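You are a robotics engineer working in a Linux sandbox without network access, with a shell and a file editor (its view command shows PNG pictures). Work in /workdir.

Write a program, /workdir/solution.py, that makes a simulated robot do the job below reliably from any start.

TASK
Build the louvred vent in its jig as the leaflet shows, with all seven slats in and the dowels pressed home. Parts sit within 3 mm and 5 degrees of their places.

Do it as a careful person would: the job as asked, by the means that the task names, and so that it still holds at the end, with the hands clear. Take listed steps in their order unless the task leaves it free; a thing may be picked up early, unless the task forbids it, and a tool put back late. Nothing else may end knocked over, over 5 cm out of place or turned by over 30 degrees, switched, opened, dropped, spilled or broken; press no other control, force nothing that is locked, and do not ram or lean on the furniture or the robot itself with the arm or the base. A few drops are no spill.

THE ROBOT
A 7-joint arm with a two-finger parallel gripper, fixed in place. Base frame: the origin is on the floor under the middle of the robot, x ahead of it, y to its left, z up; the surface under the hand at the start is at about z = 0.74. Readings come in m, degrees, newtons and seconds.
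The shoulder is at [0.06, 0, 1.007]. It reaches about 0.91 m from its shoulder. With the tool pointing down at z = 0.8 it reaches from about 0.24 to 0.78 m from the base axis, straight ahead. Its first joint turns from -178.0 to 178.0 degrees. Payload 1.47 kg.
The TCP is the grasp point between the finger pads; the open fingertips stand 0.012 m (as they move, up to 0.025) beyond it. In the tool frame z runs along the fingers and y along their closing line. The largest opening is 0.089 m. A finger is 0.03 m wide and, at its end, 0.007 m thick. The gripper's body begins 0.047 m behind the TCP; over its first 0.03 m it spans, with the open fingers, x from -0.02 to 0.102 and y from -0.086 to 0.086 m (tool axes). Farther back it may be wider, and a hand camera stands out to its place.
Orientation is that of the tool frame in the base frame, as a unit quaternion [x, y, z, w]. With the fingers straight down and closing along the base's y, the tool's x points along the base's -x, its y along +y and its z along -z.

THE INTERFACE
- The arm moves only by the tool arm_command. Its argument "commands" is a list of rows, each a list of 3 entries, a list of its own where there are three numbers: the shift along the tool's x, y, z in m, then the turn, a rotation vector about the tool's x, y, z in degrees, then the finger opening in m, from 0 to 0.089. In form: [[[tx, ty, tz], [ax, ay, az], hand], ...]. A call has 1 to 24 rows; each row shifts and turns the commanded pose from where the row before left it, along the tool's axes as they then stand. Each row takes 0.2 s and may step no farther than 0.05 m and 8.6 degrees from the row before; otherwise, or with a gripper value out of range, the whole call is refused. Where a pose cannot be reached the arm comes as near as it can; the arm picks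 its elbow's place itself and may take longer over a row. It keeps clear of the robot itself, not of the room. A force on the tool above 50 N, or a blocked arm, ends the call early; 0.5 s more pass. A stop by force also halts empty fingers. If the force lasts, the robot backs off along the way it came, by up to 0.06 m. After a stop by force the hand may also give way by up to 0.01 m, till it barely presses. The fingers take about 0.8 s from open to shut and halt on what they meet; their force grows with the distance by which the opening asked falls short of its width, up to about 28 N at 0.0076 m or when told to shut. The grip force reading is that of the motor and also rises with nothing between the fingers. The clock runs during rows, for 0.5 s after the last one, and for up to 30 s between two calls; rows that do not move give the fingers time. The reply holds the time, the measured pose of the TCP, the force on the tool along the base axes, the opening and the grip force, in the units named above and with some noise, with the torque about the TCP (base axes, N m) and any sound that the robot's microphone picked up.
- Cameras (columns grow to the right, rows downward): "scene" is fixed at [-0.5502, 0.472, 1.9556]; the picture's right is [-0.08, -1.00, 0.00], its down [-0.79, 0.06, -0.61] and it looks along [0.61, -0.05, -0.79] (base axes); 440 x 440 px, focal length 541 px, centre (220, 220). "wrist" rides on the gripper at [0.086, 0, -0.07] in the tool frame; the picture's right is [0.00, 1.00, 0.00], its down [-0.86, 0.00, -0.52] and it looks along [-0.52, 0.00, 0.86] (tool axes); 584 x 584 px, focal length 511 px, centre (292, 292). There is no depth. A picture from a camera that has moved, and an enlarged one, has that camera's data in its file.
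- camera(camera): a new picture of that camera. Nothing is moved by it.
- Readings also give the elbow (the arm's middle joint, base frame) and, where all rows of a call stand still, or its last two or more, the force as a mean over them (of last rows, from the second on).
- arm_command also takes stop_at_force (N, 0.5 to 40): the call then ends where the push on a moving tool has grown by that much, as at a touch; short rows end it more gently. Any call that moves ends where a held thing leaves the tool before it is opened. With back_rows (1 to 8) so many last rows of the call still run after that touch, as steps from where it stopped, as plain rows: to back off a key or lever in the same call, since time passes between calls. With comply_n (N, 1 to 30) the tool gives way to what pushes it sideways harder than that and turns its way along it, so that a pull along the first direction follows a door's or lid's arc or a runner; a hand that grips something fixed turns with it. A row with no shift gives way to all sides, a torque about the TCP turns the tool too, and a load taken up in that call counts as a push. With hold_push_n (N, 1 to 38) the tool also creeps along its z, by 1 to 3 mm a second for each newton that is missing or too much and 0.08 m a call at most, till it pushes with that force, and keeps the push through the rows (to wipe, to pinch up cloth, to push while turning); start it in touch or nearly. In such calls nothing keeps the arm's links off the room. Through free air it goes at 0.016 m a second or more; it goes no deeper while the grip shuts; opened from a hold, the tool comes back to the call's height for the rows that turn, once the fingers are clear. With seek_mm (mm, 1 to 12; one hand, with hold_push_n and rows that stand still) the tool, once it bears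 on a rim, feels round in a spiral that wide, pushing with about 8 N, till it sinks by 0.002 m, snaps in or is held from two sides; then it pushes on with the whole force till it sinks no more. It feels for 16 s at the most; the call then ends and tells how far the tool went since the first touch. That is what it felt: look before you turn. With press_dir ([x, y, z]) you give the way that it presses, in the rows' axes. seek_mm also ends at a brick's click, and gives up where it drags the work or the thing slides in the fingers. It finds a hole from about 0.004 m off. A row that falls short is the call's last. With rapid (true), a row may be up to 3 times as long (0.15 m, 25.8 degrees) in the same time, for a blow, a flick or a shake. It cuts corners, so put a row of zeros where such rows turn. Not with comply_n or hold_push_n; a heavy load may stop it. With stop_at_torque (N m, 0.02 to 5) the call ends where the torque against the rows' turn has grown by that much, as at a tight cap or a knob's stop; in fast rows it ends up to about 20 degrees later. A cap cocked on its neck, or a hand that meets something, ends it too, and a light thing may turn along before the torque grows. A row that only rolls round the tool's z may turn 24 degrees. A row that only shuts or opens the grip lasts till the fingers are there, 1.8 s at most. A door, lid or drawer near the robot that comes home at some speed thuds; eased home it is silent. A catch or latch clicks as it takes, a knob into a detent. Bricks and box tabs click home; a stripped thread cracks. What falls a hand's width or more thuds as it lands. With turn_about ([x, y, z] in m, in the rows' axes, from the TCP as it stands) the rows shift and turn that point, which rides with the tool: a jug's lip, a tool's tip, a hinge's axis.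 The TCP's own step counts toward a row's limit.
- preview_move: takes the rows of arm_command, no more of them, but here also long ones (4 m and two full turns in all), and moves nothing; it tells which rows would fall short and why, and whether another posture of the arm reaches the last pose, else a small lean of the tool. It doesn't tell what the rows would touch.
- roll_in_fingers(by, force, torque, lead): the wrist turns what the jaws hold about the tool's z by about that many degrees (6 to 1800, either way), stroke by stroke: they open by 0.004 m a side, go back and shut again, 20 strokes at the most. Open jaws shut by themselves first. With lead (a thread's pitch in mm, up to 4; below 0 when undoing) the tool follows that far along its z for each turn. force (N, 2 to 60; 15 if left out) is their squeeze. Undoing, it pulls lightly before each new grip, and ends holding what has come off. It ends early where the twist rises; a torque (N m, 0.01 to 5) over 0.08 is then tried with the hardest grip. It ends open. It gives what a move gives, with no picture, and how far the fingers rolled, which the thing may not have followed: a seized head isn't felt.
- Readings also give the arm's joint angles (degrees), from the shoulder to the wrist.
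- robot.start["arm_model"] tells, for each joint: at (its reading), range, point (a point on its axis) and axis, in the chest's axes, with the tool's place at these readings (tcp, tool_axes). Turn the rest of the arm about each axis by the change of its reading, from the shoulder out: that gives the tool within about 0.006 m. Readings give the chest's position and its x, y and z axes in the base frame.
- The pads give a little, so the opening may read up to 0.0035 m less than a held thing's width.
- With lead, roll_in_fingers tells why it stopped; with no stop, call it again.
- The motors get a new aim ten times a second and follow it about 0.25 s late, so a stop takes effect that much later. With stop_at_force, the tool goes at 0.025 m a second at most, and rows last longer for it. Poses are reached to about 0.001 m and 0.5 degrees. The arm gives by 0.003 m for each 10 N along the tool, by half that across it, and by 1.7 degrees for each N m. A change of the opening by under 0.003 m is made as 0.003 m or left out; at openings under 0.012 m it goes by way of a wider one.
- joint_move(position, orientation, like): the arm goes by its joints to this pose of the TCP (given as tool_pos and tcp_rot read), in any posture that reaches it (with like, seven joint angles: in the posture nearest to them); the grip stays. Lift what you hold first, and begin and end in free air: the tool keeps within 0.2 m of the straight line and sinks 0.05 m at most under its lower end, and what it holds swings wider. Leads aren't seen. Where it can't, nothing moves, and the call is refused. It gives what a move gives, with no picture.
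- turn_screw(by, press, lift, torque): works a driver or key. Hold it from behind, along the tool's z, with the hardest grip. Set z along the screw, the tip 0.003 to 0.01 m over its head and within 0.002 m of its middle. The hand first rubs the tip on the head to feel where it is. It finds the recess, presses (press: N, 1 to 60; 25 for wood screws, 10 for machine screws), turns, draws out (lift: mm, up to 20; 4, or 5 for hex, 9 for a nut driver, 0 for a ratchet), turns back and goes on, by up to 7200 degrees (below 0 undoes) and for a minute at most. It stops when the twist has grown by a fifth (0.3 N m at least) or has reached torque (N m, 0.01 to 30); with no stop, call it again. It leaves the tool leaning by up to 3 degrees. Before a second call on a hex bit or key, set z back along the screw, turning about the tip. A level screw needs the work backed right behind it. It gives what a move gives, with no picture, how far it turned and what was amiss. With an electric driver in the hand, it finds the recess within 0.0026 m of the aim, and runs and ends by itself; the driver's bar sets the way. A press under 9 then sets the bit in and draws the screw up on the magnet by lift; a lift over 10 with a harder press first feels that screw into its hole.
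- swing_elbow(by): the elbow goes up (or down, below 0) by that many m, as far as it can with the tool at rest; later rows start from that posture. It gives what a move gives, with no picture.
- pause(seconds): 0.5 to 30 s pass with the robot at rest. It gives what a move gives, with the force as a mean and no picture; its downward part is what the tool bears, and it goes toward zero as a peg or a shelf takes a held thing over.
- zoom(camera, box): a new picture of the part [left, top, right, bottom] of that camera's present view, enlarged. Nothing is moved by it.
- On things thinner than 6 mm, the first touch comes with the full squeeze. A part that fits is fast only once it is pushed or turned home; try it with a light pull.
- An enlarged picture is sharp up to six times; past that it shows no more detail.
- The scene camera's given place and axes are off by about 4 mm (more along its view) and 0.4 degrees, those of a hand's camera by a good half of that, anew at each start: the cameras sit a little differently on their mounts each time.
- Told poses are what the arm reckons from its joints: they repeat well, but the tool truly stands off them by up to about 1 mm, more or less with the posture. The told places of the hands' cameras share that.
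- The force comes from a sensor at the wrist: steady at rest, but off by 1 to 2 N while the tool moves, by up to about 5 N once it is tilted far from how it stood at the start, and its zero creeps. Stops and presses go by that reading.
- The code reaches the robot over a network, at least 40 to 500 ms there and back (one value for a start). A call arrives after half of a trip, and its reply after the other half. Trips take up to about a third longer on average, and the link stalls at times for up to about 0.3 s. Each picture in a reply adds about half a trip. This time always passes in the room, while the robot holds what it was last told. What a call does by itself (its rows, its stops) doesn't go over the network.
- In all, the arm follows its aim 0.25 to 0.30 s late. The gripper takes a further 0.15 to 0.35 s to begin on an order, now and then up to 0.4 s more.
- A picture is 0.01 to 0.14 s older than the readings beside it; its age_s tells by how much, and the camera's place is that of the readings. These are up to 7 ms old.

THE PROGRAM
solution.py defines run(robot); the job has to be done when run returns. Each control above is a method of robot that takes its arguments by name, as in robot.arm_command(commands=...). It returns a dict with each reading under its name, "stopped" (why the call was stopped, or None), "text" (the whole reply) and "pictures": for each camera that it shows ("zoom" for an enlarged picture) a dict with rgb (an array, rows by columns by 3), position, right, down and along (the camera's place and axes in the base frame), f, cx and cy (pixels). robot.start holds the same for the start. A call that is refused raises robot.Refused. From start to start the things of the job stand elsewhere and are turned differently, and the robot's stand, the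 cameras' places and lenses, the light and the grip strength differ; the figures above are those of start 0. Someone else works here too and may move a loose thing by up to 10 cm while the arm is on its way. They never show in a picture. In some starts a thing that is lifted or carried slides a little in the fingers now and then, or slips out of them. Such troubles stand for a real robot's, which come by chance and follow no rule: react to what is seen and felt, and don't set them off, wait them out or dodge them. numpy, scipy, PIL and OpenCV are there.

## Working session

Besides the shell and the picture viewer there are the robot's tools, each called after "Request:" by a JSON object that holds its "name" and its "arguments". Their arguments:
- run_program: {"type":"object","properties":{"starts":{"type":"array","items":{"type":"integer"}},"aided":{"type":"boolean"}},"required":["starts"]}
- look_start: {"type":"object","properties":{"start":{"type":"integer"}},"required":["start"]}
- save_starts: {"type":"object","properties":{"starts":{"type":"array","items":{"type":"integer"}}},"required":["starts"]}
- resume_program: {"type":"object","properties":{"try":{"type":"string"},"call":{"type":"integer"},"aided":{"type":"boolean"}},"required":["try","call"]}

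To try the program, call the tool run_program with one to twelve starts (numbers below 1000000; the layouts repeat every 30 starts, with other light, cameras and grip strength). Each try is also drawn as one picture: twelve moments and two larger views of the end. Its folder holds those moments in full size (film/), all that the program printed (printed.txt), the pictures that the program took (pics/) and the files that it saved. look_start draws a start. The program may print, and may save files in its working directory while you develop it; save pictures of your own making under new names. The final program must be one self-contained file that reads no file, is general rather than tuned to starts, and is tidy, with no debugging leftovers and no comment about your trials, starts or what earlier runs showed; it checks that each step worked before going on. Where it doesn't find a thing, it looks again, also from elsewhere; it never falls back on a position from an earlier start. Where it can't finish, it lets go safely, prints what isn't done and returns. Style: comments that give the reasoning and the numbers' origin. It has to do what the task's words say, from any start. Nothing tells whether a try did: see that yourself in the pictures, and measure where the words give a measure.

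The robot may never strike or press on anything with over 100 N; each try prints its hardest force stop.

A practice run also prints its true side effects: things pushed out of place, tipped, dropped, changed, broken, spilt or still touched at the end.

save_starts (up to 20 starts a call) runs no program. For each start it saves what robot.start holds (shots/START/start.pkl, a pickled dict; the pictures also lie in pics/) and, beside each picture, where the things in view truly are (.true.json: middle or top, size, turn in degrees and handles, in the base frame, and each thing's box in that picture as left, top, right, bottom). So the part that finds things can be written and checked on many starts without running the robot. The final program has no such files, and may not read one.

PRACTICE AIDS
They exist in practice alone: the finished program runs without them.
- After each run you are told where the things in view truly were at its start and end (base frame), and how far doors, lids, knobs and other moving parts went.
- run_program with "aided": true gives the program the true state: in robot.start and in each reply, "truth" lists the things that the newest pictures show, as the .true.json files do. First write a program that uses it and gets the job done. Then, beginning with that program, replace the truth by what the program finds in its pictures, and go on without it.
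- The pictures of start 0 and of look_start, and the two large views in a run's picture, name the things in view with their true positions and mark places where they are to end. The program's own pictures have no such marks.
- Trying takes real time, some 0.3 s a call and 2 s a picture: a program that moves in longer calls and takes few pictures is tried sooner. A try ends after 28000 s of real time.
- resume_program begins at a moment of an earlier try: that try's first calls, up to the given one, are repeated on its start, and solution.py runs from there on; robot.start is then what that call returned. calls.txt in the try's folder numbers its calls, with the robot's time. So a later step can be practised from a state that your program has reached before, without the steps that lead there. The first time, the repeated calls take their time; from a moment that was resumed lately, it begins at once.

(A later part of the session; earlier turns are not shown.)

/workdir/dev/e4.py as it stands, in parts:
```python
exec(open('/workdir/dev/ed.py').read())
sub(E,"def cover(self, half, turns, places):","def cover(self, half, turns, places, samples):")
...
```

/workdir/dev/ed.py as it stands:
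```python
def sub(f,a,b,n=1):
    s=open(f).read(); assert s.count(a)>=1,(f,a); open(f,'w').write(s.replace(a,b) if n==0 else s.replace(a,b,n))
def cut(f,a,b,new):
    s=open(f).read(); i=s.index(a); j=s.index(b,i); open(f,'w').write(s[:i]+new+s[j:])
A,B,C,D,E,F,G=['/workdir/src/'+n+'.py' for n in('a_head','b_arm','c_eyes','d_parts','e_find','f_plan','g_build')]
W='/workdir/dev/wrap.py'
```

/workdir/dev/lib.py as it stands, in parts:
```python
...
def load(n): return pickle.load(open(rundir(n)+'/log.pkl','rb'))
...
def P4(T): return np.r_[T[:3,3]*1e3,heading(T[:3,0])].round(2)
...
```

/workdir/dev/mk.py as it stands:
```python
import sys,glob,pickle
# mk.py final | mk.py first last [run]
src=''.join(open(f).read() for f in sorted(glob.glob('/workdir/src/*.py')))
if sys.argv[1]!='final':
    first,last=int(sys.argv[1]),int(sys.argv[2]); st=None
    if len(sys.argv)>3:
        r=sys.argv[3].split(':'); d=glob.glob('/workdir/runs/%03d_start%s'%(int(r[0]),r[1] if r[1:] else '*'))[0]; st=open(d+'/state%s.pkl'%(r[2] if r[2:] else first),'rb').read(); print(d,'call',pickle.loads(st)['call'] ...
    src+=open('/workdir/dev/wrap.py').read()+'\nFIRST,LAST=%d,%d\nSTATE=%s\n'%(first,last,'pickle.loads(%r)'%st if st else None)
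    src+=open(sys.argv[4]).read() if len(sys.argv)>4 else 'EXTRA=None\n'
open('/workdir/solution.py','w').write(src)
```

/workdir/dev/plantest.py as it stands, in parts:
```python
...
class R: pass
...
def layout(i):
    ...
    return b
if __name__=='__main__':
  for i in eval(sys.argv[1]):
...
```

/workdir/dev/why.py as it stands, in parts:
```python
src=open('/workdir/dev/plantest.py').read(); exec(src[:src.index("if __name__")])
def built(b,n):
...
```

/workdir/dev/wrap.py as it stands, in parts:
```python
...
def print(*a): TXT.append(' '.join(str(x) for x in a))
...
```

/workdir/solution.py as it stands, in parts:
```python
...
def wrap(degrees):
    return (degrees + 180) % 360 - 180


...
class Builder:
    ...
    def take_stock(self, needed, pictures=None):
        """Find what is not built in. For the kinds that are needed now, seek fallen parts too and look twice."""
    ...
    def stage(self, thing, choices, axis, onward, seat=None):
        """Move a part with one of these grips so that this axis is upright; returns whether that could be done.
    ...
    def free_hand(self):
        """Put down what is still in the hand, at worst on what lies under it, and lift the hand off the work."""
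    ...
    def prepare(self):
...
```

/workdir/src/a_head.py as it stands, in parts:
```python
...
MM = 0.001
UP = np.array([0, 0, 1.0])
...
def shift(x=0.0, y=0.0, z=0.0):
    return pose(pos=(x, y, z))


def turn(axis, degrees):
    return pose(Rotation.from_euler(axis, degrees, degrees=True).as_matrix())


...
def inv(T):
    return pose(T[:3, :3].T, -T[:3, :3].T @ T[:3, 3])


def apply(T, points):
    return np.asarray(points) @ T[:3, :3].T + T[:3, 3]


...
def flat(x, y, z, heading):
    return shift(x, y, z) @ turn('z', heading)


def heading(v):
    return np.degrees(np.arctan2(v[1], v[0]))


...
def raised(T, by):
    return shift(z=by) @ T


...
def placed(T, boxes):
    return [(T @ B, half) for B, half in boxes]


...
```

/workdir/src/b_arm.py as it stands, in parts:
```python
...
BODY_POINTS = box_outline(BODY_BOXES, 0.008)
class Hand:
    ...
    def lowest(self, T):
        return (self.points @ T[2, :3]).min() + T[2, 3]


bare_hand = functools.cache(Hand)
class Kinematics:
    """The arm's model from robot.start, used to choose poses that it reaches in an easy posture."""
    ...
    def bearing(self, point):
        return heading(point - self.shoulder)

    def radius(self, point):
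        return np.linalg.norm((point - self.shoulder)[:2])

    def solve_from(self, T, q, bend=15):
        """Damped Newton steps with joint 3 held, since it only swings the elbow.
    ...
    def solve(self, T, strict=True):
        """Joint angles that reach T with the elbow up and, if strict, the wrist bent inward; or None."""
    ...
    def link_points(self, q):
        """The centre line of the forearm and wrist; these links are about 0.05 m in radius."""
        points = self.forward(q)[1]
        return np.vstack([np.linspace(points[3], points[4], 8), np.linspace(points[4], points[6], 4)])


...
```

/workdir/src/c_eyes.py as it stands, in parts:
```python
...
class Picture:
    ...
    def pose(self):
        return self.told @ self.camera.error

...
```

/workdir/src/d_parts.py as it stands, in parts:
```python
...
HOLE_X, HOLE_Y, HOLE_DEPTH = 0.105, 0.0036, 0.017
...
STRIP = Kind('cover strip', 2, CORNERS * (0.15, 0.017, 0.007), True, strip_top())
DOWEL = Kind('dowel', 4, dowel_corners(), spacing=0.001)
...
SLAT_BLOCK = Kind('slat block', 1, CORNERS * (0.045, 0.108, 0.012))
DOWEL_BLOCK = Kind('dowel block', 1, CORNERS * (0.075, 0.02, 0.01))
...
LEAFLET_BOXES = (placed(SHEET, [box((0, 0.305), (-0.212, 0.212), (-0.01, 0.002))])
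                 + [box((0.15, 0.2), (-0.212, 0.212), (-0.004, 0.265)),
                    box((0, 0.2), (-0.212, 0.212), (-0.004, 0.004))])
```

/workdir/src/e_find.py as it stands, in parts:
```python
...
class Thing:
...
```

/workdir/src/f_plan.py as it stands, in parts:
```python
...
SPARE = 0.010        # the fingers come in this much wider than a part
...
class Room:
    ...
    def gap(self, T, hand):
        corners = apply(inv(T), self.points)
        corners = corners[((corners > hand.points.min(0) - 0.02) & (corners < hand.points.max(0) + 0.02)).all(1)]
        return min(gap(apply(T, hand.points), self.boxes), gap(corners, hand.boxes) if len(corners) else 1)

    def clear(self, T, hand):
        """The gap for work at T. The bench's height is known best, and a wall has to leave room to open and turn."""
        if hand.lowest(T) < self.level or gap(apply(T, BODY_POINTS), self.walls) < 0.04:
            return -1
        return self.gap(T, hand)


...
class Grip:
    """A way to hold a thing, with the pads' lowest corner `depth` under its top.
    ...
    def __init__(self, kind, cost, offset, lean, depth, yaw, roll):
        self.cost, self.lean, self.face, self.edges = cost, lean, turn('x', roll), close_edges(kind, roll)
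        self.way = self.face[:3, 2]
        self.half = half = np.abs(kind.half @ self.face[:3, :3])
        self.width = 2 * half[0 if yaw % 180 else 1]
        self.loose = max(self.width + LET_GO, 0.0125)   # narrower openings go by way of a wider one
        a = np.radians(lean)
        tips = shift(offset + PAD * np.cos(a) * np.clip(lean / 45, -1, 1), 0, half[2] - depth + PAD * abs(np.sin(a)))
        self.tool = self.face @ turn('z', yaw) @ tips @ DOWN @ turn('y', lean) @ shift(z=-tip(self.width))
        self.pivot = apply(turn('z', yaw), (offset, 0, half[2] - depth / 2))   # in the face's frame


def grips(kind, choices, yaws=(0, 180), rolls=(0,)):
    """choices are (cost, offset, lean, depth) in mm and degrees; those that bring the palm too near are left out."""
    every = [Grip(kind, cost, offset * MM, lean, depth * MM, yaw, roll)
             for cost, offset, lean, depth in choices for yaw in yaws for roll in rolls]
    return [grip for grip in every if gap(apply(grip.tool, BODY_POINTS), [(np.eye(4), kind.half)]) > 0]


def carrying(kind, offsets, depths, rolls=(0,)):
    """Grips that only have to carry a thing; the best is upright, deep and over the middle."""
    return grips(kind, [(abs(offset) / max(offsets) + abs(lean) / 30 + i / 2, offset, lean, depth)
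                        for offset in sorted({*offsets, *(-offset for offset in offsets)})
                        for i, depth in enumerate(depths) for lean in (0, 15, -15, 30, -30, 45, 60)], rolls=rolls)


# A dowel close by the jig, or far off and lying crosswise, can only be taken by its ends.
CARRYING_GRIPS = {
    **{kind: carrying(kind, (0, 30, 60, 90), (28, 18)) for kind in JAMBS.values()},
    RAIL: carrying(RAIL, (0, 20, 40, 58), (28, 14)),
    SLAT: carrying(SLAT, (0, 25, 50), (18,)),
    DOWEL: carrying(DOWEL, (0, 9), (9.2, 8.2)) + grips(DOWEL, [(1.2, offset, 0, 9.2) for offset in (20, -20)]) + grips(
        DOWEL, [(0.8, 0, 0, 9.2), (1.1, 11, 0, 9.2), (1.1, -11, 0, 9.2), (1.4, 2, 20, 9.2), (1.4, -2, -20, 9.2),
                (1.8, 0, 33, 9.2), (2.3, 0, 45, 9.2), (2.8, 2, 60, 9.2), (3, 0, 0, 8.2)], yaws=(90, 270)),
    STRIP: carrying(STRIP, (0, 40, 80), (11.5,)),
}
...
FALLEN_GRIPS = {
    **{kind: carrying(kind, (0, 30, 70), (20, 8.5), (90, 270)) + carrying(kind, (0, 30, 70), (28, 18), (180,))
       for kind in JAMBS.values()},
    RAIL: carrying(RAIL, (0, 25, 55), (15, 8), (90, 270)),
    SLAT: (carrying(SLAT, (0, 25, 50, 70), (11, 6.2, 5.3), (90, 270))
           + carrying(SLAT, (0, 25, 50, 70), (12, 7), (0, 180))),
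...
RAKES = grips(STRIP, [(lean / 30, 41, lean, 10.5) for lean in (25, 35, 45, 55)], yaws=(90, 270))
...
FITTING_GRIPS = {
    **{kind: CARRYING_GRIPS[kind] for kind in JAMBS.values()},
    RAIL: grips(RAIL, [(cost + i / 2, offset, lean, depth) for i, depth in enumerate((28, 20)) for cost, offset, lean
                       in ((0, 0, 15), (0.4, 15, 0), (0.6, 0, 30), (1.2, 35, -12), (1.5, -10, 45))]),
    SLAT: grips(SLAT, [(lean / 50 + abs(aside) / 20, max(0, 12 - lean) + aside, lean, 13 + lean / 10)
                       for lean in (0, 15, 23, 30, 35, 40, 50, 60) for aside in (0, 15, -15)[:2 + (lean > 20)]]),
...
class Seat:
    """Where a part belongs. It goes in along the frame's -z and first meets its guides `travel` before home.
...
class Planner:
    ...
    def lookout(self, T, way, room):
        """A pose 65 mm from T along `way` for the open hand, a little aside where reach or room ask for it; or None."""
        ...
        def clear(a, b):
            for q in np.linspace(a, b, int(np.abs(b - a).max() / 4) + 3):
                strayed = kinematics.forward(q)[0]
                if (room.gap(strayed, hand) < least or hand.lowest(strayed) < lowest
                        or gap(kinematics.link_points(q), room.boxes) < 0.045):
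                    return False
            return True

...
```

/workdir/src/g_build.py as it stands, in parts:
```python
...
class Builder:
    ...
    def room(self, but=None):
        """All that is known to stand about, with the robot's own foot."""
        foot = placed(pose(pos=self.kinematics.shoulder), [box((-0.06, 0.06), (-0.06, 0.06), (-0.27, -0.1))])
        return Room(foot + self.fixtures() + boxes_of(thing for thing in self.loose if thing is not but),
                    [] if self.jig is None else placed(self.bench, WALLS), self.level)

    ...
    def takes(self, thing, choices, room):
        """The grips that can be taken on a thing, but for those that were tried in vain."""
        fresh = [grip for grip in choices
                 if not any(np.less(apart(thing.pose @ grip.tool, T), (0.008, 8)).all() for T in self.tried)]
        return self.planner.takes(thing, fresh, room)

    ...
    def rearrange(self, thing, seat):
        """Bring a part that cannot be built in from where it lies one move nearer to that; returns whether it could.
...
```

```bash
cd /workdir && cat > dev/y1.py <<'E'
src=open('/workdir/dev/plantest.py').read(); exec(src[:src.index("if __name__")])
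def why(b,T,room,hand):
    K=b.kinematics; q=K.solve(T)
    if q is None:
        q=K.solve(T,False)
        return 'ik' if q is None else 'ik(loose q4=%.0f q6=%.0f)'%(q[3],q[5])
    if gap(K.link_points(q),room.boxes)<.05: return 'link'
    if K.solve_from(raised(T,.03),q) is None: return 'up'
    g=min(room.clear(raised(T,by),hand) for by in(0,.01,.025))
    if g>0 and b.planner.lookout(T,UP,room) is None: return 'nolook%.0f'%(g*1e3)
    return '%.0f'%(g*1e3) if g>-.5 else 'bench/wall'
b=layout(19); r=R(); r.start=pickle.load(open('/workdir/shots/169/start.pkl','rb')); b.kinematics=Kinematics(r.start); b.planner=Planner(b.kinematics)
print(P4(b.jig),P4(inv(b.jig)@b.leaflet),b.kinematics.shoulder)
b.loose=[t for t in b.loose if t.kind in(SLAT_BLOCK,DOWEL_BLOCK)]
th=Thing(DOWEL,flat(.707,.575,.745,-70)); room=b.room(th)
print(P4(inv(b.jig)@th.pose), b.kinematics.radius(th.pose[:3,3]), b.kinematics.bearing(th.pose[:3,3]))
if __name__=='__main__':
  for g in CARRYING_GRIPS[DOWEL]:
    T=th.pose@g.tool; w=why(b,T,room,bare_hand(g.width+SPARE))
    if w!='ik': print(g.lean,g.width,round(heading(T[:3,0])),w)
  for lean in range(40,81,5):
    for yaw in (90,270,0,180):
        g=Grip(DOWEL,0,2*MM,lean,9.2*MM,yaw,0); T=th.pose@g.tool; w=why(b,T,room,bare_hand(g.width+SPARE))
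        if w!='ik': print(lean,yaw,w,'low %.1f'%((bare_hand(g.width+SPARE).lowest(T)-b.level)*1e3),'wall %.0f'%(gap(apply(T,BODY_POINTS),room.walls)*1e3))
E
OMP_NUM_THREADS=1 python dev/y1.py
```

```text
[310.97 466.98 751.8   45.15] [223.75  92.61  -7.39 -13.44] [0.0603 0.     1.0071]
[ 355.89 -204.58   -6.8  -115.15] 0.865358821530121 41.64123720427417
60 0.032 20 link
50 90 ik(loose q4=33 q6=23) low 1.4 wall 50
55 90 ik(loose q4=38 q6=20) low 1.4 wall 50
60 90 link low 1.3 wall 50
65 90 link low 1.3 wall 50
70 90 link low -3.7 wall 50
75 90 ik(loose q4=46 q6=30) low -13.5 wall 50
80 90 ik(loose q4=48 q6=36) low -23.2 wall 50
```

```bash
cd /workdir && cat > dev/y2.py <<'E'
__name__='x'; exec(open('/workdir/dev/y1.py').read())
base=CARRYING_GRIPS[DOWEL]
sk=grips(DOWEL,[(3,0,20,9.2),(3.2,0,45,9.2),(3.4,2,60,9.2)],yaws=(70,110,250,290))
more=grips(DOWEL,[(3.6,2,53,9.2),(3.8,2,66,9.2)],yaws=(70,90,110,250,270,290))+grips(DOWEL,[(3.6,0,53,9.2),(3.8,0,66,9.2),(3.9,-9,53,9.2),(3.9,-9,66,9.2)])
print([ (g.lean,round(heading((th.pose@g.tool)[:3,0]))) for _,g,_ in b.planner.takes(th,sk,room)])
sh=b.kinematics.shoulder
for rad in (.76,.80,.83,.85,.865,.88):
    for bear in (30,38):
        out=[]
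        for rel in range(0,180,15):
            P=flat(*apply(flat(*sh[:2],.745,bear),(rad,0,0)),bear+rel); t=Thing(DOWEL,P)
            out.append('B' if next(b.planner.takes(t,base,room),None) else 's' if next(b.planner.takes(t,sk,room),None) else 'm' if next(b.planner.takes(t,more,room),None) else '.')
        print(rad,bear,P4(inv(b.jig)@P)[:2].round(),''.join(out),flush=True)
E
OMP_NUM_THREADS=1 timeout 550 python dev/y2.py
```

```text
[310.97 466.98 751.8   45.15] [223.75  92.61  -7.39 -13.44] [0.0603 0.     1.0071]
[ 355.89 -204.58   -6.8  -115.15] 0.865358821530121 41.64123720427417
[]
0.76 30 [ 226. -350.] BBBBBBBBBBBB
0.76 38 [ 246. -246.] BBBBBBBBBBBB
0.8 30 [ 264. -361.] BBBBBBBBBBBB
0.8 38 [ 286. -251.] BBBBBBBBBBBB
0.83 30 [ 293. -369.] BBBBBBBBBBBB
0.83 38 [ 316. -255.] BBBB.BBBBBBB
0.85 30 [ 313. -374.] .BBsBBsBBsBB
0.85 38 [ 336. -257.] .BBssBsBBs.B
0.865 30 [ 327. -378.] BBBs.sBs.sBB
0.865 38 [ 350. -259.] BBB..sBs.s.B
0.88 30 [ 342. -382.] .m.........m
0.88 38 [ 365. -261.] .m.........m
```

```bash
cd /workdir && cat > dev/y3.py <<'E'
__name__='x'; exec(open('/workdir/dev/y1.py').read())
for lean in (45,53,60,66):
  for yaw in range(40,141,10):
    g=Grip(DOWEL,0,2*MM,lean,9.2*MM,yaw,0); T=th.pose@g.tool; w=why(b,T,room,bare_hand(g.width+SPARE))
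    q=b.kinematics.solve(T,False)
    if w!='ik': print(lean,yaw,'head',round(heading(T[:3,0])),w,'wall %.0f'%(gap(apply(T,BODY_POINTS),room.walls)*1e3),'link %.0f'%(gap(b.kinematics.link_points(q),room.boxes)*1e3),'leaf %.0f'%(gap(b.kinematics.link_points(q),placed(b.leaflet,LEAFLET_BOXES))*1e3),q.round())
E
OMP_NUM_THREADS=1 timeout 550 python dev/y3.py
```

```text
[310.97 466.98 751.8   45.15] [223.75  92.61  -7.39 -13.44] [0.0603 0.     1.0071]
[ 355.89 -204.58   -6.8  -115.15] 0.865358821530121 41.64123720427417
45 100 head 30 ik(loose q4=33 q6=20) wall 50 link 43 leaf 43 [ 42.  84.   0.  33. -25.  20.  33.]
45 110 head 40 -10 wall 50 link 50 leaf 50 [42. 82.  0. 38. -4. 15.  5.]
45 120 head 50 ik(loose q4=36 q6=18) wall 50 link 50 leaf 50 [ 42.  83.   0.  36.  20.  18. -25.]
53 90 head 20 ik(loose q4=37 q6=21) wall 50 link 20 leaf 20 [ 43.  82.   0.  37. -61.  21.  73.]
53 100 head 30 ik(loose q4=41 q6=10) wall 50 link 43 leaf 43 [ 40.  81.   0.  41. -56.  10.  61.]
53 110 head 40 ik(loose q4=47 q6=-1) wall 50 link 50 leaf 50 [ 40.  80.   0.  47. -20.  -1.  20.]
53 120 head 50 ik(loose q4=43 q6=6) wall 50 link 50 leaf 50 [ 44.  81.   0.  43.  50.   6. -54.]
53 130 head 60 12 wall 50 link 50 leaf 50 [ 42.  81.   0.  39.  60.  17. -71.]
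60 80 head 10 ik(loose q4=30 q6=32) wall 50 link -1 leaf -1 [ 46.  86.   0.  30. -75.  32.  93.]
60 90 head 20 link wall 50 link 18 leaf 18 [ 43.  80.   0.  40. -85.  20.  97.]
60 100 head 30 ik(loose q4=39 q6=8) wall 50 link 42 leaf 42 [ 39.  81.   0.  39. -90.   8.  94.]
60 110 head 40 ik(loose q4=50 q6=-12) wall 50 link 50 leaf 50 [ 44.  82.   0.  50.  17. -12. -14.]
60 120 head 50 ik(loose q4=38 q6=4) wall 50 link 50 leaf 50 [ 45.  82.   0.  38.  88.   4. -91.]
60 130 head 60 13 wall 50 link 50 leaf 50 [ 42.  80.   0.  40.  88.  16. -97.]
60 140 head 70 ik(loose q4=36 q6=28) wall 50 link 50 leaf 50 [ 38.  83.   0.  36.  79.  28. -95.]
66 80 head 10 ik(loose q4=35 q6=33) wall 50 link -1 leaf -1 [ 47.  84.   0.  35. -90.  33. 107.]
66 90 head 20 link wall 50 link 16 leaf 16 [  43.   80.    0.   42. -104.   22.  116.]
66 100 head 30 ik(loose q4=39 q6=10) wall 50 link 42 leaf 42 [  40.   81.    0.   39. -118.   10.  123.]
66 110 head 40 ik(loose q4=49 q6=-21) wall 50 link 50 leaf 50 [ 43.  85.   0.  49.   8. -21.  -6.]
66 120 head 50 ik(loose q4=35 q6=6) wall 50 link 50 leaf 50 [  44.   82.    0.   35.  123.    6. -125.]
66 130 head 60 14 wall 50 link 50 leaf 50 [  41.   79.    0.   42.  109.   18. -118.]
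66 140 head 70 16 wall 50 link 50 leaf 50 [  37.   82.    0.   39.   95.   30. -110.]
```

```bash
cd /workdir && python - <<'E'
exec(open('dev/ed.py').read())
sub(F,'''        self.width = 2 * half[0 if yaw % 180 else 1]
''','''        self.width = np.ptp(kind.outline[:, 0] @ (self.face @ turn('z', yaw))[:3, 1])
''')
sub(F,'''# A dowel close by the jig, or far off and lying crosswise, can only be taken by its ends.
CARRYING_GRIPS = {''','''# A dowel close by the jig, or far off and lying crosswise, can only be taken by its ends. At the very limit of reach
# the hand has few headings left and takes them askew: the dowel then either holds by friction or turns to suit it.
CARRYING_GRIPS = {''')
sub(F,'''    DOWEL: carrying(DOWEL, (0, 9), (9.2, 8.2)) + grips(DOWEL, [(1.2, offset, 0, 9.2) for offset in (20, -20)]) + grips(
        DOWEL, [(0.8, 0, 0, 9.2), (1.1, 11, 0, 9.2), (1.1, -11, 0, 9.2), (1.4, 2, 20, 9.2), (1.4, -2, -20, 9.2),
                (1.8, 0, 33, 9.2), (2.3, 0, 45, 9.2), (2.8, 2, 60, 9.2), (3, 0, 0, 8.2)], yaws=(90, 270)),
''','''    DOWEL: (carrying(DOWEL, (0, 9), (9.2, 8.2)) + grips(DOWEL, [(1.2, offset, 0, 9.2) for offset in (20, -20)])
            + grips(DOWEL, [(0.8, 0, 0, 9.2), (1.1, 11, 0, 9.2), (1.1, -11, 0, 9.2), (1.4, 2, 20, 9.2),
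                            (1.4, -2, -20, 9.2), (1.8, 0, 33, 9.2), (2.3, 0, 45, 9.2), (2.8, 2, 60, 9.2),
                            (3, 0, 0, 8.2)], yaws=(90, 270))
            + [grip for skew in (-15, 15, -30, 30, -45, 45) for grip in grips(
                DOWEL, [(5 + abs(skew) / 15, 0, lean, 9.2) for lean in (40, 53, 62)], yaws=(90 + skew, 270 + skew))]),
''')
E
cat > dev/y2.py <<'E'
__name__='x'; exec(open('/workdir/dev/y1.py').read())
for name,D in(('c',CARRYING_GRIPS),('f',FALLEN_GRIPS),('fit',FITTING_GRIPS),('r',{STRIP:RAKES})):
    for k,gs in D.items(): print(name,k.name,sorted({round(g.width*1e3,3) for g in gs}))
base=[g for g in CARRYING_GRIPS[DOWEL] if g.cost<5]; sk=[g for g in CARRYING_GRIPS[DOWEL] if g.cost>=5]
print(len(base),len(sk),[ (g.lean,round(heading((th.pose@g.tool)[:3,0])),round(c,1)) for c,g,_ in b.planner.takes(th,sk,room)])
sh=b.kinematics.shoulder
for rad in (.83,.85,.865,.875):
    for bear in (30,38):
        out=[]
        for rel in range(0,180,10):
            P=flat(*apply(flat(*sh[:2],.745,bear),(rad,0,0)),bear+rel); t=Thing(DOWEL,P)
            out.append('B' if next(b.planner.takes(t,base,room),None) else 's' if next(b.planner.takes(t,sk,room),None) else '.')
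        print(rad,bear,P4(inv(b.jig)@P)[:2].round(),''.join(out),flush=True)
E
OMP_NUM_THREADS=1 timeout 550 python dev/y2.py
```

```text
[310.97 466.98 751.8   45.15] [223.75  92.61  -7.39 -13.44] [0.0603 0.     1.0071]
[ 355.89 -204.58   -6.8  -115.15] 0.865358821530121 41.64123720427417
c left jamb [np.float64(24.0)]
c right jamb [np.float64(24.0)]
c end rail [np.float64(18.0)]
c slat [np.float64(7.0)]
c dowel [np.float64(10.0), np.float64(27.259), np.float64(30.887), np.float64(32.0), np.float64(32.553)]
c cover strip [np.float64(34.0)]
f left jamb [np.float64(24.0), np.float64(46.0)]
f right jamb [np.float64(24.0), np.float64(46.0)]
f end rail [np.float64(46.0)]
f slat [np.float64(7.0), np.float64(50.0)]
f dowel []
f cover strip [np.float64(14.0)]
fit left jamb [np.float64(24.0)]
fit right jamb [np.float64(24.0)]
fit end rail [np.float64(18.0)]
fit slat [np.float64(7.0)]
fit dowel [np.float64(10.0)]
fit cover strip [np.float64(34.0)]
r cover strip [np.float64(300.0)]
106 36 [(62, 65, np.float64(9.1))]
0.83 30 [ 293. -369.] BBBBBBBBBBBBBBBBBB
0.83 38 [ 316. -255.] BBBBBssBBBBBBBsBBB
0.85 30 [ 313. -374.] .BBBBsBBBsBBBsBBBB
0.85 38 [ 336. -257.] .BBBBssBBsBBBsssBB
0.865 30 [ 327. -378.] BBBBsssBsBsBsssBBB
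0.865 38 [ 350. -259.] BBBBs.sBsBsBssssBB
0.875 30 [ 337. -380.] B.B.............B.
0.875 38 [ 360. -261.] B.B.............B.
```

```bash
cd /workdir && python dev/mk.py final && awk 'length>120' solution.py | wc -l
```

```text
0
```

Request:
{"name": "run_program", "arguments": {"starts": [169]}}

```text
start 169: the program ran to its end; ended at 1216 s after 596 calls; force stops 0; side effects: none; picture: runs/055_start169/film.png
truly, at the start (base frame, m): jamb middle [0.187, 0.573, 0.763], turned -124.0 degrees; end rail middle [0.453, 0.109, 0.763], turned -141.0 degrees; cover strip middle [0.059, 0.673, 0.747], turned 44.0 degrees; jamb middle [0.125, 0.657, 0.763], turned 44.0 degrees; end rail middle [0.4, 0.236, 0.763], turned 43.0 degrees; cover strip middle [0.062, 0.799, 0.747], turned 38.0 degrees; slat middle [0.595, 0.393, 0.773], turned -41.0 degrees; slat middle [0.576, 0.369, 0.773], turned -41.0 degrees; slat middle [0.553, 0.348, 0.773], turned -41.0 degrees; slat middle [0.534, 0.324, 0.773], turned -41.0 degrees; slat middle [0.515, 0.299, 0.773], turned -41.0 degrees; slat middle [0.491, 0.278, 0.773], turned -41.0 degrees; slat middle [0.472, 0.254, 0.773], turned -41.0 degrees; dowel middle [0.327, 0.241, 0.745], turned 97.0 degrees; dowel middle [0.512, 0.115, 0.745], turned 75.0 degrees; dowel middle [0.673, 0.518, 0.745], turned 19.0 degrees
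truly, at the end (base frame, m): jamb middle [0.253, 0.525, 0.775], turned -135.0 degrees; end rail middle [0.219, 0.374, 0.775], turned -135.0 degrees; cover strip middle [0.25, 0.528, 0.805], turned 45.0 degrees; jamb middle [0.37, 0.409, 0.775], turned -135.0 degrees; end rail middle [0.404, 0.56, 0.775], turned 45.0 degrees; cover strip middle [0.372, 0.406, 0.805], turned 45.0 degrees; slat middle [0.376, 0.533, 0.777], turned 135.0 degrees; slat middle [0.354, 0.511, 0.777], turned 135.0 degrees; slat middle [0.333, 0.488, 0.777], turned 135.0 degrees; slat middle [0.311, 0.467, 0.777], turned 135.0 degrees; slat middle [0.289, 0.445, 0.777], turned 135.0 degrees; slat middle [0.268, 0.423, 0.777], turned 135.0 degrees; slat middle [0.245, 0.401, 0.777], turned 135.0 degrees; dowel middle [0.176, 0.453, 0.797], turned 38.0 degrees; dowel middle [0.324, 0.602, 0.797], turned 73.0 degrees; dowel middle [0.446, 0.481, 0.797], turned -135.0 degrees
The vent is built.
```

```bash
cd /workdir && sed -n 70,140p dev/wrap.py
```

```text
_err=Seat.error
def _e(self,T):
    r=_err(self,T)
    if sys._getframe(1).f_code.co_name=='enter': print('    seat error %.1f %.1f %.1f'%(r[0]*1e3,r[1]*1e3,r[2]))
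    return r
Seat.error=_e
_trace('feel_plate',lambda s,r:print('LEVEL',s.level))
_trace('set_down',lambda s,r,*a:print('  set down',P4(s.loose[-1].pose)))
_trace('look_into_jig',lambda s,r,*a:print('  frame',[(n,P4(inv(s.jig)@t.pose)) for n,t in s.built.items() if 'jamb' in n]))
_trace('find_fallen',lambda s,r,k,*a:print('FALLEN',k.name,[(P4(t.pose),t.pose[2,:3].round(2)) for t in s.loose[-1:]*r]))
_ls=Leftovers.search
def _search(s,half,guesses,anywhere=True):
    r=_ls(s,half,guesses,anywhere); print('    leftovers',len(s.views),'pics cover %.2f'%r[1],None if r[0] is None else (P4(r[0]),r[0][2,:3].round(2))); return r
Leftovers.search=_search
_trace('stage',lambda s,r,t,c,axis,onw,seat=None:print('  stage axis',axis,'onward' if seat else 'open',r,len(c)))
_trace('drag',lambda s,r,*a:print('  dragged'))
_trace('bear',lambda s,r,seat,home,idle,force,until:print('    bear',force,'left %.1f'%(r*1e3),'felt',(np.array(s.arm.reply['ft_force'])-idle).round(1)))
_ts=Builder.take_stock
def _take_stock(s,needed,pictures=None):
    save_state(s,'stateS%d.pkl'%len(LOG)); print('TAKE stock pic',len(LOG),[k.name for k in needed][:2]); _ts(s,needed,pictures)
Builder.take_stock=_take_stock
def save_state(b,name):
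    th=lambda t:(t.kind.name,t.pose,t.stray)
    pickle.dump(dict(call=NCALL[0],err=b.camera.error,gain=b.camera.gain,level=b.level,jig=b.jig,leaflet=b.leaflet,loose=[th(t) for t in b.loose],built={n:th(t) for n,t in b.built.items()},aim=b.arm.aim,opening=b.arm.opening,model=MODEL[0]),open(name,'wb'))
def load_state(b,d):
    K={k.name:k for k in KINDS}; th=lambda t:Thing(K[t[0]],*t[1:])
    b.camera.error,b.level,b.jig,b.leaflet=d['err'],d['level'],d['jig'],d['leaflet']; b.loose=[th(t) for t in d['loose']]; b.built={n:th(t) for n,t in d['built'].items()}
    b.camera.gain=d['gain']; b.measured_up=True; b.done=set(b.built)
    b.arm.aim,b.arm.opening=d['aim'],d['opening']; NCALL[0]=d['call']
_pb=Builder.put_back
def _put_back(s):
    try: return _pb(s)
    except Trouble as t: print('    put_back failed:',t,s.arm.joints.round()); raise
Builder.put_back=_put_back
MODEL=[None]; SKIP=(); NAMES=list(STEPS); T0=time.time(); NTR=[0]
Builder.to_do=lambda s:[n for i,n in enumerate(NAMES) if n not in s.done and FIRST<=i<LAST and i not in SKIP]
_bi=Builder.build_in
def _build_in(s,name):
    i=NAMES.index(name); save_state(s,'state%d.pkl'%i if not os.path.exists('state%d.pkl'%i) else 'state%d_%d.pkl'%(i,NTR[0])); print('STEP',i,name,'call',NCALL[0],'t',s.arm.reply['time_s'],'real',round(time.time()-T0)); _bi(s,name)
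Builder.build_in=_build_in
_rec=Builder.recover
def _recover(s):
    NTR[0]+=1; print('  recover call',NCALL[0],'w',s.arm.reply['width'],P4(s.arm.measured),s.arm.joints.round()); s.robot.camera(camera='scene'); s.snap(); _rec(s)
Builder.recover=_recover
import os
def run(robot):
    robot=Spy(robot)
    if STATE: robot.start={**robot.start,**STATE['model']}
    MODEL[0]={k:robot.start[k] for k in('arm_model','chest position')}
    b=Builder(robot)
    try:
        if STATE: load_state(b,STATE)
        if EXTRA: EXTRA(b)
        b.work()
        if b.to_do(): print('Not done',b.to_do()[0]); b.free_hand(); b.rise(0.1)
        save_state(b,'state%d.pkl'%LAST); print('END call',NCALL[0],'t',b.arm.reply['time_s'],'real',round(time.time()-T0))
    except Exception: print(traceback.format_exc())
    pickle.dump(LOG,open('log.pkl','wb')); open('log.txt','w').write('\n'.join(TXT)+'\n')
    builtins.print('; '.join(t[:70] if t[:3]!='Tra' else t[-120:] for t in TXT if t[:3] in('Tro','Tra','END','Not'))[:600])
_trace('draw_out',lambda s,r,idle:print('  drawn out',idle,s.arm.reply['ft_force']))
```

```bash
cd /workdir && cat > dev/x9.py <<'E'
def EXTRA(b):
    b.prepare(); K=b.kinematics; out=[]
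    ds=sorted((t for t in b.loose if t.kind is DOWEL),key=lambda t:-K.radius(t.pose[:3,3]))
    for th in ds:
        th=min((t for t in b.loose if t.kind is DOWEL),key=lambda t:np.linalg.norm(t.pose[:3,3]-th.pose[:3,3]))
        for cost in (8,7,6):
            gs=[g for g in CARRYING_GRIPS[DOWEL] if abs(g.cost-cost)<.01 and g.lean>=53]
            b.tried=[]; r0=K.radius(th.pose[:3,3]); P0=th.pose.copy()
            try:
                ok=b.stage(th,gs,2,FITTING_GRIPS[DOWEL])
                if not ok: continue
                want=th.pose.copy(); msg='ok'
            except Trouble as e:
                msg=str(e)+' w %.4f'%b.arm.reply['width']; want=P0; b.free_hand()
            b.take_stock([DOWEL]); t=min((t for t in b.loose if t.kind is DOWEL),key=lambda t:np.linalg.norm(t.pose[:3,3]-want[:3,3]))
            out.append('r %.2f skew %d: %s -> off %.0f mm %.0f deg'%(r0,(cost-5)*15,msg,np.linalg.norm(t.pose[:3,3]-want[:3,3])*1e3,wrap(2*(heading(t.pose[:3,0])-heading(want[:3,0])))/2))
            break
    builtins.print('\n'.join(out))
E
python - <<'E'
import glob
src=''.join(open(f).read() for f in sorted(glob.glob('/workdir/src/*.py')))
src+=open('/workdir/dev/wrap.py').read()+'\nFIRST,LAST=0,0\nSTATE=None\n'+open('/workdir/dev/x9.py').read()
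open('/workdir/solution.py','w').write(src)
E
```

```text
(no output)
```

Request:
{"name": "run_program", "arguments": {"starts": [169,166,168,184]}}

```text
start 169: the program ran to its end; ended at 133 s after 61 calls; force stops 0; side effects: none; picture: runs/056_start169/film.png
truly, at the start (base frame, m): jamb middle [0.187, 0.573, 0.763], turned -124.0 degrees; end rail middle [0.453, 0.109, 0.763], turned -141.0 degrees; cover strip middle [0.059, 0.673, 0.747], turned 44.0 degrees; jamb middle [0.125, 0.657, 0.763], turned 44.0 degrees; end rail middle [0.4, 0.236, 0.763], turned 43.0 degrees; cover strip middle [0.062, 0.799, 0.747], turned 38.0 degrees; slat middle [0.595, 0.393, 0.773], turned -41.0 degrees; slat middle [0.576, 0.369, 0.773], turned -41.0 degrees; slat middle [0.553, 0.348, 0.773], turned -41.0 degrees; slat middle [0.534, 0.324, 0.773], turned -41.0 degrees; slat middle [0.515, 0.299, 0.773], turned -41.0 degrees; slat middle [0.491, 0.278, 0.773], turned -41.0 degrees; slat middle [0.472, 0.254, 0.773], turned -41.0 degrees; dowel middle [0.327, 0.241, 0.745], turned 97.0 degrees; dowel middle [0.512, 0.115, 0.745], turned 75.0 degrees; dowel middle [0.673, 0.518, 0.745], turned 19.0 degrees
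truly, at the end (base frame, m): jamb middle [0.187, 0.573, 0.763], turned -124.0 degrees; end rail middle [0.453, 0.109, 0.763], turned -141.0 degrees; cover strip middle [0.059, 0.673, 0.747], turned 44.0 degrees; jamb middle [0.125, 0.657, 0.763], turned 44.0 degrees; end rail middle [0.4, 0.236, 0.763], turned 43.0 degrees; cover strip middle [0.062, 0.799, 0.747], turned 38.0 degrees; slat middle [0.595, 0.393, 0.773], turned -41.0 degrees; slat middle [0.576, 0.369, 0.773], turned -41.0 degrees; slat middle [0.553, 0.348, 0.773], turned -41.0 degrees; slat middle [0.534, 0.324, 0.773], turned -41.0 degrees; slat middle [0.515, 0.299, 0.773], turned -41.0 degrees; slat middle [0.491, 0.278, 0.773], turned -41.0 degrees; slat middle [0.472, 0.254, 0.773], turned -41.0 degrees; dowel middle [0.328, 0.243, 0.745], turned 51.0 degrees; dowel middle [0.512, 0.115, 0.745], turned 75.0 degrees; dowel middle [0.673, 0.518, 0.745], turned 19.0 degrees
r 0.36 skew 45: the fingers did not close on the dowel w 0.0367 -> off 1 mm -45 deg
END call 61 t 132.4 real 151

start 166: the program ran to its end; ended at 282 s after 141 calls; force stops 0; side effects: none; picture: runs/056_start166/film.png
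truly, at the start (base frame, m): jamb middle [0.406, 0.569, 0.763], turned 133.0 degrees; end rail middle [0.348, 0.135, 0.763], turned -141.0 degrees; cover strip middle [0.076, 0.686, 0.747], turned 36.0 degrees; jamb middle [0.105, 0.545, 0.763], turned -132.0 degrees; end rail middle [0.419, 0.146, 0.763], turned 46.0 degrees; cover strip middle [0.172, 0.514, 0.747], turned 50.0 degrees; slat middle [0.566, 0.361, 0.773], turned -44.0 degrees; slat middle [0.546, 0.338, 0.773], turned -44.0 degrees; slat middle [0.522, 0.318, 0.773], turned -44.0 degrees; slat middle [0.501, 0.294, 0.773], turned -44.0 degrees; slat middle [0.481, 0.271, 0.773], turned -44.0 degrees; slat middle [0.457, 0.251, 0.773], turned -44.0 degrees; slat middle [0.437, 0.228, 0.773], turned -44.0 degrees; dowel middle [0.494, 0.005, 0.745], turned -68.0 degrees; dowel middle [0.789, 0.371, 0.745], turned 118.0 degrees; dowel middle [0.694, 0.281, 0.745], turned -145.0 degrees
truly, at the end (base frame, m): jamb middle [0.406, 0.569, 0.763], turned 133.0 degrees; end rail middle [0.348, 0.135, 0.763], turned -141.0 degrees; cover strip middle [0.076, 0.686, 0.747], turned 36.0 degrees; jamb middle [0.105, 0.545, 0.763], turned -132.0 degrees; end rail middle [0.419, 0.146, 0.763], turned 46.0 degrees; cover strip middle [0.172, 0.514, 0.747], turned 50.0 degrees; slat middle [0.546, 0.338, 0.773], turned -44.0 degrees; slat middle [0.522, 0.318, 0.773], turned -44.0 degrees; slat middle [0.501, 0.294, 0.773], turned -44.0 degrees; slat middle [0.481, 0.271, 0.773], turned -44.0 degrees; slat middle [0.457, 0.251, 0.773], turned -44.0 degrees; slat middle [0.437, 0.228, 0.773], turned -44.0 degrees; dowel middle [0.494, 0.008, 0.745], turned -23.0 degrees
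r 0.82 skew 45: the fingers did not close on the dowel w 0.0367 -> off 3 mm 45 deg
r 0.69 skew 45: the fingers did not close on the dowel w 0.0367 -> off 5 mm -42 deg
r 0.43 skew 45: the fingers did not close on the dowel w 0.0367 -> off 3 mm 45 deg
END call 141 t 281.8 real 302

start 168: the program ran to its end; ended at 219 s after 107 calls; force stops 0; side effects: none; picture: runs/056_start168/film.png
truly, at the start (base frame, m): jamb middle [0.201, 0.46, 0.763], turned -126.0 degrees; end rail middle [0.415, 0.076, 0.763], turned 36.0 degrees; cover strip middle [0.117, 0.59, 0.747], turned 46.0 degrees; jamb middle [0.198, 0.575, 0.763], turned -131.0 degrees; end rail middle [0.454, 0.167, 0.763], turned 28.0 degrees; cover strip middle [0.069, 0.635, 0.747], turned 40.0 degrees; slat middle [0.628, 0.348, 0.773], turned -42.0 degrees; slat middle [0.609, 0.324, 0.773], turned -42.0 degrees; slat middle [0.585, 0.303, 0.773], turned -42.0 degrees; slat middle [0.566, 0.279, 0.773], turned -42.0 degrees; slat middle [0.546, 0.255, 0.773], turned -42.0 degrees; slat middle [0.523, 0.235, 0.773], turned -42.0 degrees; slat middle [0.503, 0.211, 0.773], turned -42.0 degrees; dowel middle [0.619, 0.148, 0.745], turned 17.0 degrees; dowel middle [0.759, 0.305, 0.745], turned 136.0 degrees; dowel middle [0.562, 0.091, 0.745], turned -84.0 degrees
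truly, at the end (base frame, m): jamb middle [0.201, 0.46, 0.763], turned -126.0 degrees; end rail middle [0.415, 0.076, 0.763], turned 36.0 degrees; cover strip middle [0.117, 0.59, 0.747], turned 46.0 degrees; jamb middle [0.198, 0.575, 0.763], turned -131.0 degrees; end rail middle [0.454, 0.167, 0.763], turned 28.0 degrees; cover strip middle [0.069, 0.635, 0.747], turned 40.0 degrees; slat middle [0.628, 0.348, 0.773], turned -42.0 degrees; slat middle [0.609, 0.324, 0.773], turned -42.0 degrees; slat middle [0.585, 0.303, 0.773], turned -42.0 degrees; slat middle [0.566, 0.279, 0.773], turned -42.0 degrees; slat middle [0.546, 0.255, 0.773], turned -42.0 degrees; slat middle [0.523, 0.235, 0.773], turned -42.0 degrees; slat middle [0.503, 0.211, 0.773], turned -42.0 degrees; dowel middle [0.619, 0.148, 0.745], turned 17.0 degrees; dowel middle [0.759, 0.308, 0.745], turned -178.0 degrees; dowel middle [0.562, 0.091, 0.745], turned -84.0 degrees
r 0.76 skew 45: the fingers did not close on the dowel w 0.0369 -> off 4 mm 47 deg
r 0.44 skew 45: the fingers did not close on the dowel w 0.0369 -> off 3 mm -45 deg
END call 107 t 219.1 real 241

start 184: the program ran to its end; ended at 218 s after 100 calls; force stops 0; side effects: none; picture: runs/056_start184/film.png
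truly, at the start (base frame, m): jamb middle [0.217, 0.429, 0.763], turned -138.0 degrees; end rail middle [0.413, 0.074, 0.763], turned 44.0 degrees; cover strip middle [0.099, 0.558, 0.747], turned 46.0 degrees; jamb middle [0.214, 0.517, 0.763], turned -128.0 degrees; end rail middle [0.503, 0.043, 0.763], turned 43.0 degrees; cover strip middle [0.189, 0.741, 0.747], turned 47.0 degrees; slat middle [0.608, 0.277, 0.773], turned -37.0 degrees; slat middle [0.591, 0.251, 0.773], turned -37.0 degrees; slat middle [0.569, 0.229, 0.773], turned -37.0 degrees; slat middle [0.552, 0.203, 0.773], turned -37.0 degrees; slat middle [0.535, 0.177, 0.773], turned -37.0 degrees; slat middle [0.513, 0.155, 0.773], turned -37.0 degrees; slat middle [0.496, 0.129, 0.773], turned -37.0 degrees; dowel middle [0.698, 0.405, 0.745], turned -32.0 degrees; dowel middle [0.698, 0.324, 0.745], turned 92.0 degrees; dowel middle [0.395, 0.155, 0.745], turned 80.0 degrees
truly, at the end (base frame, m): jamb middle [0.217, 0.429, 0.763], turned -138.0 degrees; end rail middle [0.413, 0.074, 0.763], turned 44.0 degrees; cover strip middle [0.099, 0.558, 0.747], turned 46.0 degrees; jamb middle [0.214, 0.517, 0.763], turned -128.0 degrees; end rail middle [0.503, 0.043, 0.763], turned 43.0 degrees; cover strip middle [0.189, 0.741, 0.747], turned 47.0 degrees; slat middle [0.608, 0.277, 0.773], turned -37.0 degrees; slat middle [0.591, 0.251, 0.773], turned -37.0 degrees; slat middle [0.569, 0.229, 0.773], turned -37.0 degrees; slat middle [0.552, 0.203, 0.773], turned -37.0 degrees; slat middle [0.535, 0.177, 0.773], turned -37.0 degrees; slat middle [0.513, 0.155, 0.773], turned -37.0 degrees; slat middle [0.496, 0.129, 0.773], turned -37.0 degrees; dowel middle [0.698, 0.405, 0.745],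 turned -32.0 degrees; dowel middle [0.701, 0.319, 0.745], turned 47.0 degrees; dowel middle [0.395, 0.155, 0.745], turned 80.0 degrees
r 0.72 skew 45: the fingers did not close on the dowel w 0.0376 -> off 6 mm -48 deg
r 0.31 skew 15: ok -> off 1 mm 2 deg
END call 100 t 217.7 real 236
```

```bash
cd /workdir && cat > dev/y4.py <<'E'
__name__='x'; exec(open('/workdir/dev/y1.py').read())
import time
def test(P):
    t=Thing(DOWEL,P); b.loose=[x for x in b.loose if x.kind is not DOWEL]+[t]; got=[]
    b.pick=lambda th,g:got.append(g); b.set_down=lambda T:None
    seat=Seat('d',DOWEL,b.jig@shift(.105,-.0856,.045),[turn('z', a) @ turn('y', c) for a in range(0, 360, 30) for c in (90, -90)],HOLE_DEPTH,least=.012,most=.006)
    t0=time.time(); r=b.rearrange(t,seat)
    if got:
        g=got[0]; h=heading((P@g.tool)[:3,0]); print(P4(P),'grip lean',g.lean,'w',round(g.width*1e3),'cost',round(g.cost,1),'head',round(h),round(time.time()-t0),'s',flush=True); return g,h
    print(P4(P),'none',round(time.time()-t0),'s',flush=True); return None,None
for x,y,a in((.707,.575,-70),(.673,.518,-71),(.74,.53,-80),(.74,.53,-20),(.74,.53,80)):
    g,h=test(flat(x,y,.745,a))
    if g and g.cost>6.5:
        for e in (-3,3): test(flat(x+.003,y+.002,.745,h+e))
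E
OMP_NUM_THREADS=1 timeout 550 python dev/y4.py
```

```text
[310.97 466.98 751.8   45.15] [223.75  92.61  -7.39 -13.44] [0.0603 0.     1.0071]
[ 355.89 -204.58   -6.8  -115.15] 0.865358821530121 41.64123720427417
[707. 575. 745. -70.] grip lean 62 w 27 cost 8.0 head 65 1 s
[710. 577. 745.  62.] grip lean 60 w 10 cost 2.0 head 62 1 s
[710. 577. 745.  68.] grip lean 60 w 10 cost 3.0 head 68 1 s
[673. 518. 745. -71.] grip lean 33 w 32 cost 1.8 head 19 1 s
[740. 530. 745. -80.] grip lean 53 w 27 cost 8.0 head 55 1 s
[743. 532. 745.  52.] grip lean 45 w 10 cost 2.5 head 52 1 s
[743. 532. 745.  58.] grip lean 60 w 10 cost 2.0 head 58 1 s
[740. 530. 745. -20.] grip lean 53 w 33 cost 6.0 head 55 1 s
[740. 530. 745.  80.] grip lean 53 w 31 cost 7.0 head 20 1 s
[743. 532. 745.  17.] grip lean 60 w 10 cost 2.0 head 17 2 s
[743. 532. 745.  23.] grip lean 45 w 10 cost 2.5 head 23 1 s
```

```bash
cd /workdir && python dev/mk.py final && cp solution.py solution_57.py && rm -rf src_bak57 && cp -r src src_bak57 && diff solution.py solution_52.py; grep -n "open(\|pickle\|truth" solution.py
```

```text
1085c1085
<         self.width = np.ptp(kind.outline[:, 0] @ (self.face @ turn('z', yaw))[:3, 1])
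---
>         self.width = 2 * half[0 if yaw % 180 else 1]
1107,1108c1107
< # A dowel close by the jig, or far off and lying crosswise, can only be taken by its ends. At the very limit of reach
< # the hand has few headings left and takes them askew: the dowel then either holds by friction or turns to suit it.
---
> # A dowel close by the jig, or far off and lying crosswise, can only be taken by its ends.
1113,1118c1112,1114
<     DOWEL: (carrying(DOWEL, (0, 9), (9.2, 8.2)) + grips(DOWEL, [(1.2, offset, 0, 9.2) for offset in (20, -20)])
<             + grips(DOWEL, [(0.8, 0, 0, 9.2), (1.1, 11, 0, 9.2), (1.1, -11, 0, 9.2), (1.4, 2, 20, 9.2),
<                             (1.4, -2, -20, 9.2), (1.8, 0, 33, 9.2), (2.3, 0, 45, 9.2), (2.8, 2, 60, 9.2),
<                             (3, 0, 0, 8.2)], yaws=(90, 270))
<             + [grip for skew in (-15, 15, -30, 30, -45, 45) for grip in grips(
<                 DOWEL, [(5 + abs(skew) / 15, 0, lean, 9.2) for lean in (40, 53, 62)], yaws=(90 + skew, 270 + skew))]),
---
>     DOWEL: carrying(DOWEL, (0, 9), (9.2, 8.2)) + grips(DOWEL, [(1.2, offset, 0, 9.2) for offset in (20, -20)]) + grips(
>         DOWEL, [(0.8, 0, 0, 9.2), (1.1, 11, 0, 9.2), (1.1, -11, 0, 9.2), (1.4, 2, 20, 9.2), (1.4, -2, -20, 9.2),
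>                 (1.8, 0, 33, 9.2), (2.3, 0, 45, 9.2), (2.8, 2, 60, 9.2), (3, 0, 0, 8.2)], yaws=(90, 270)),
```

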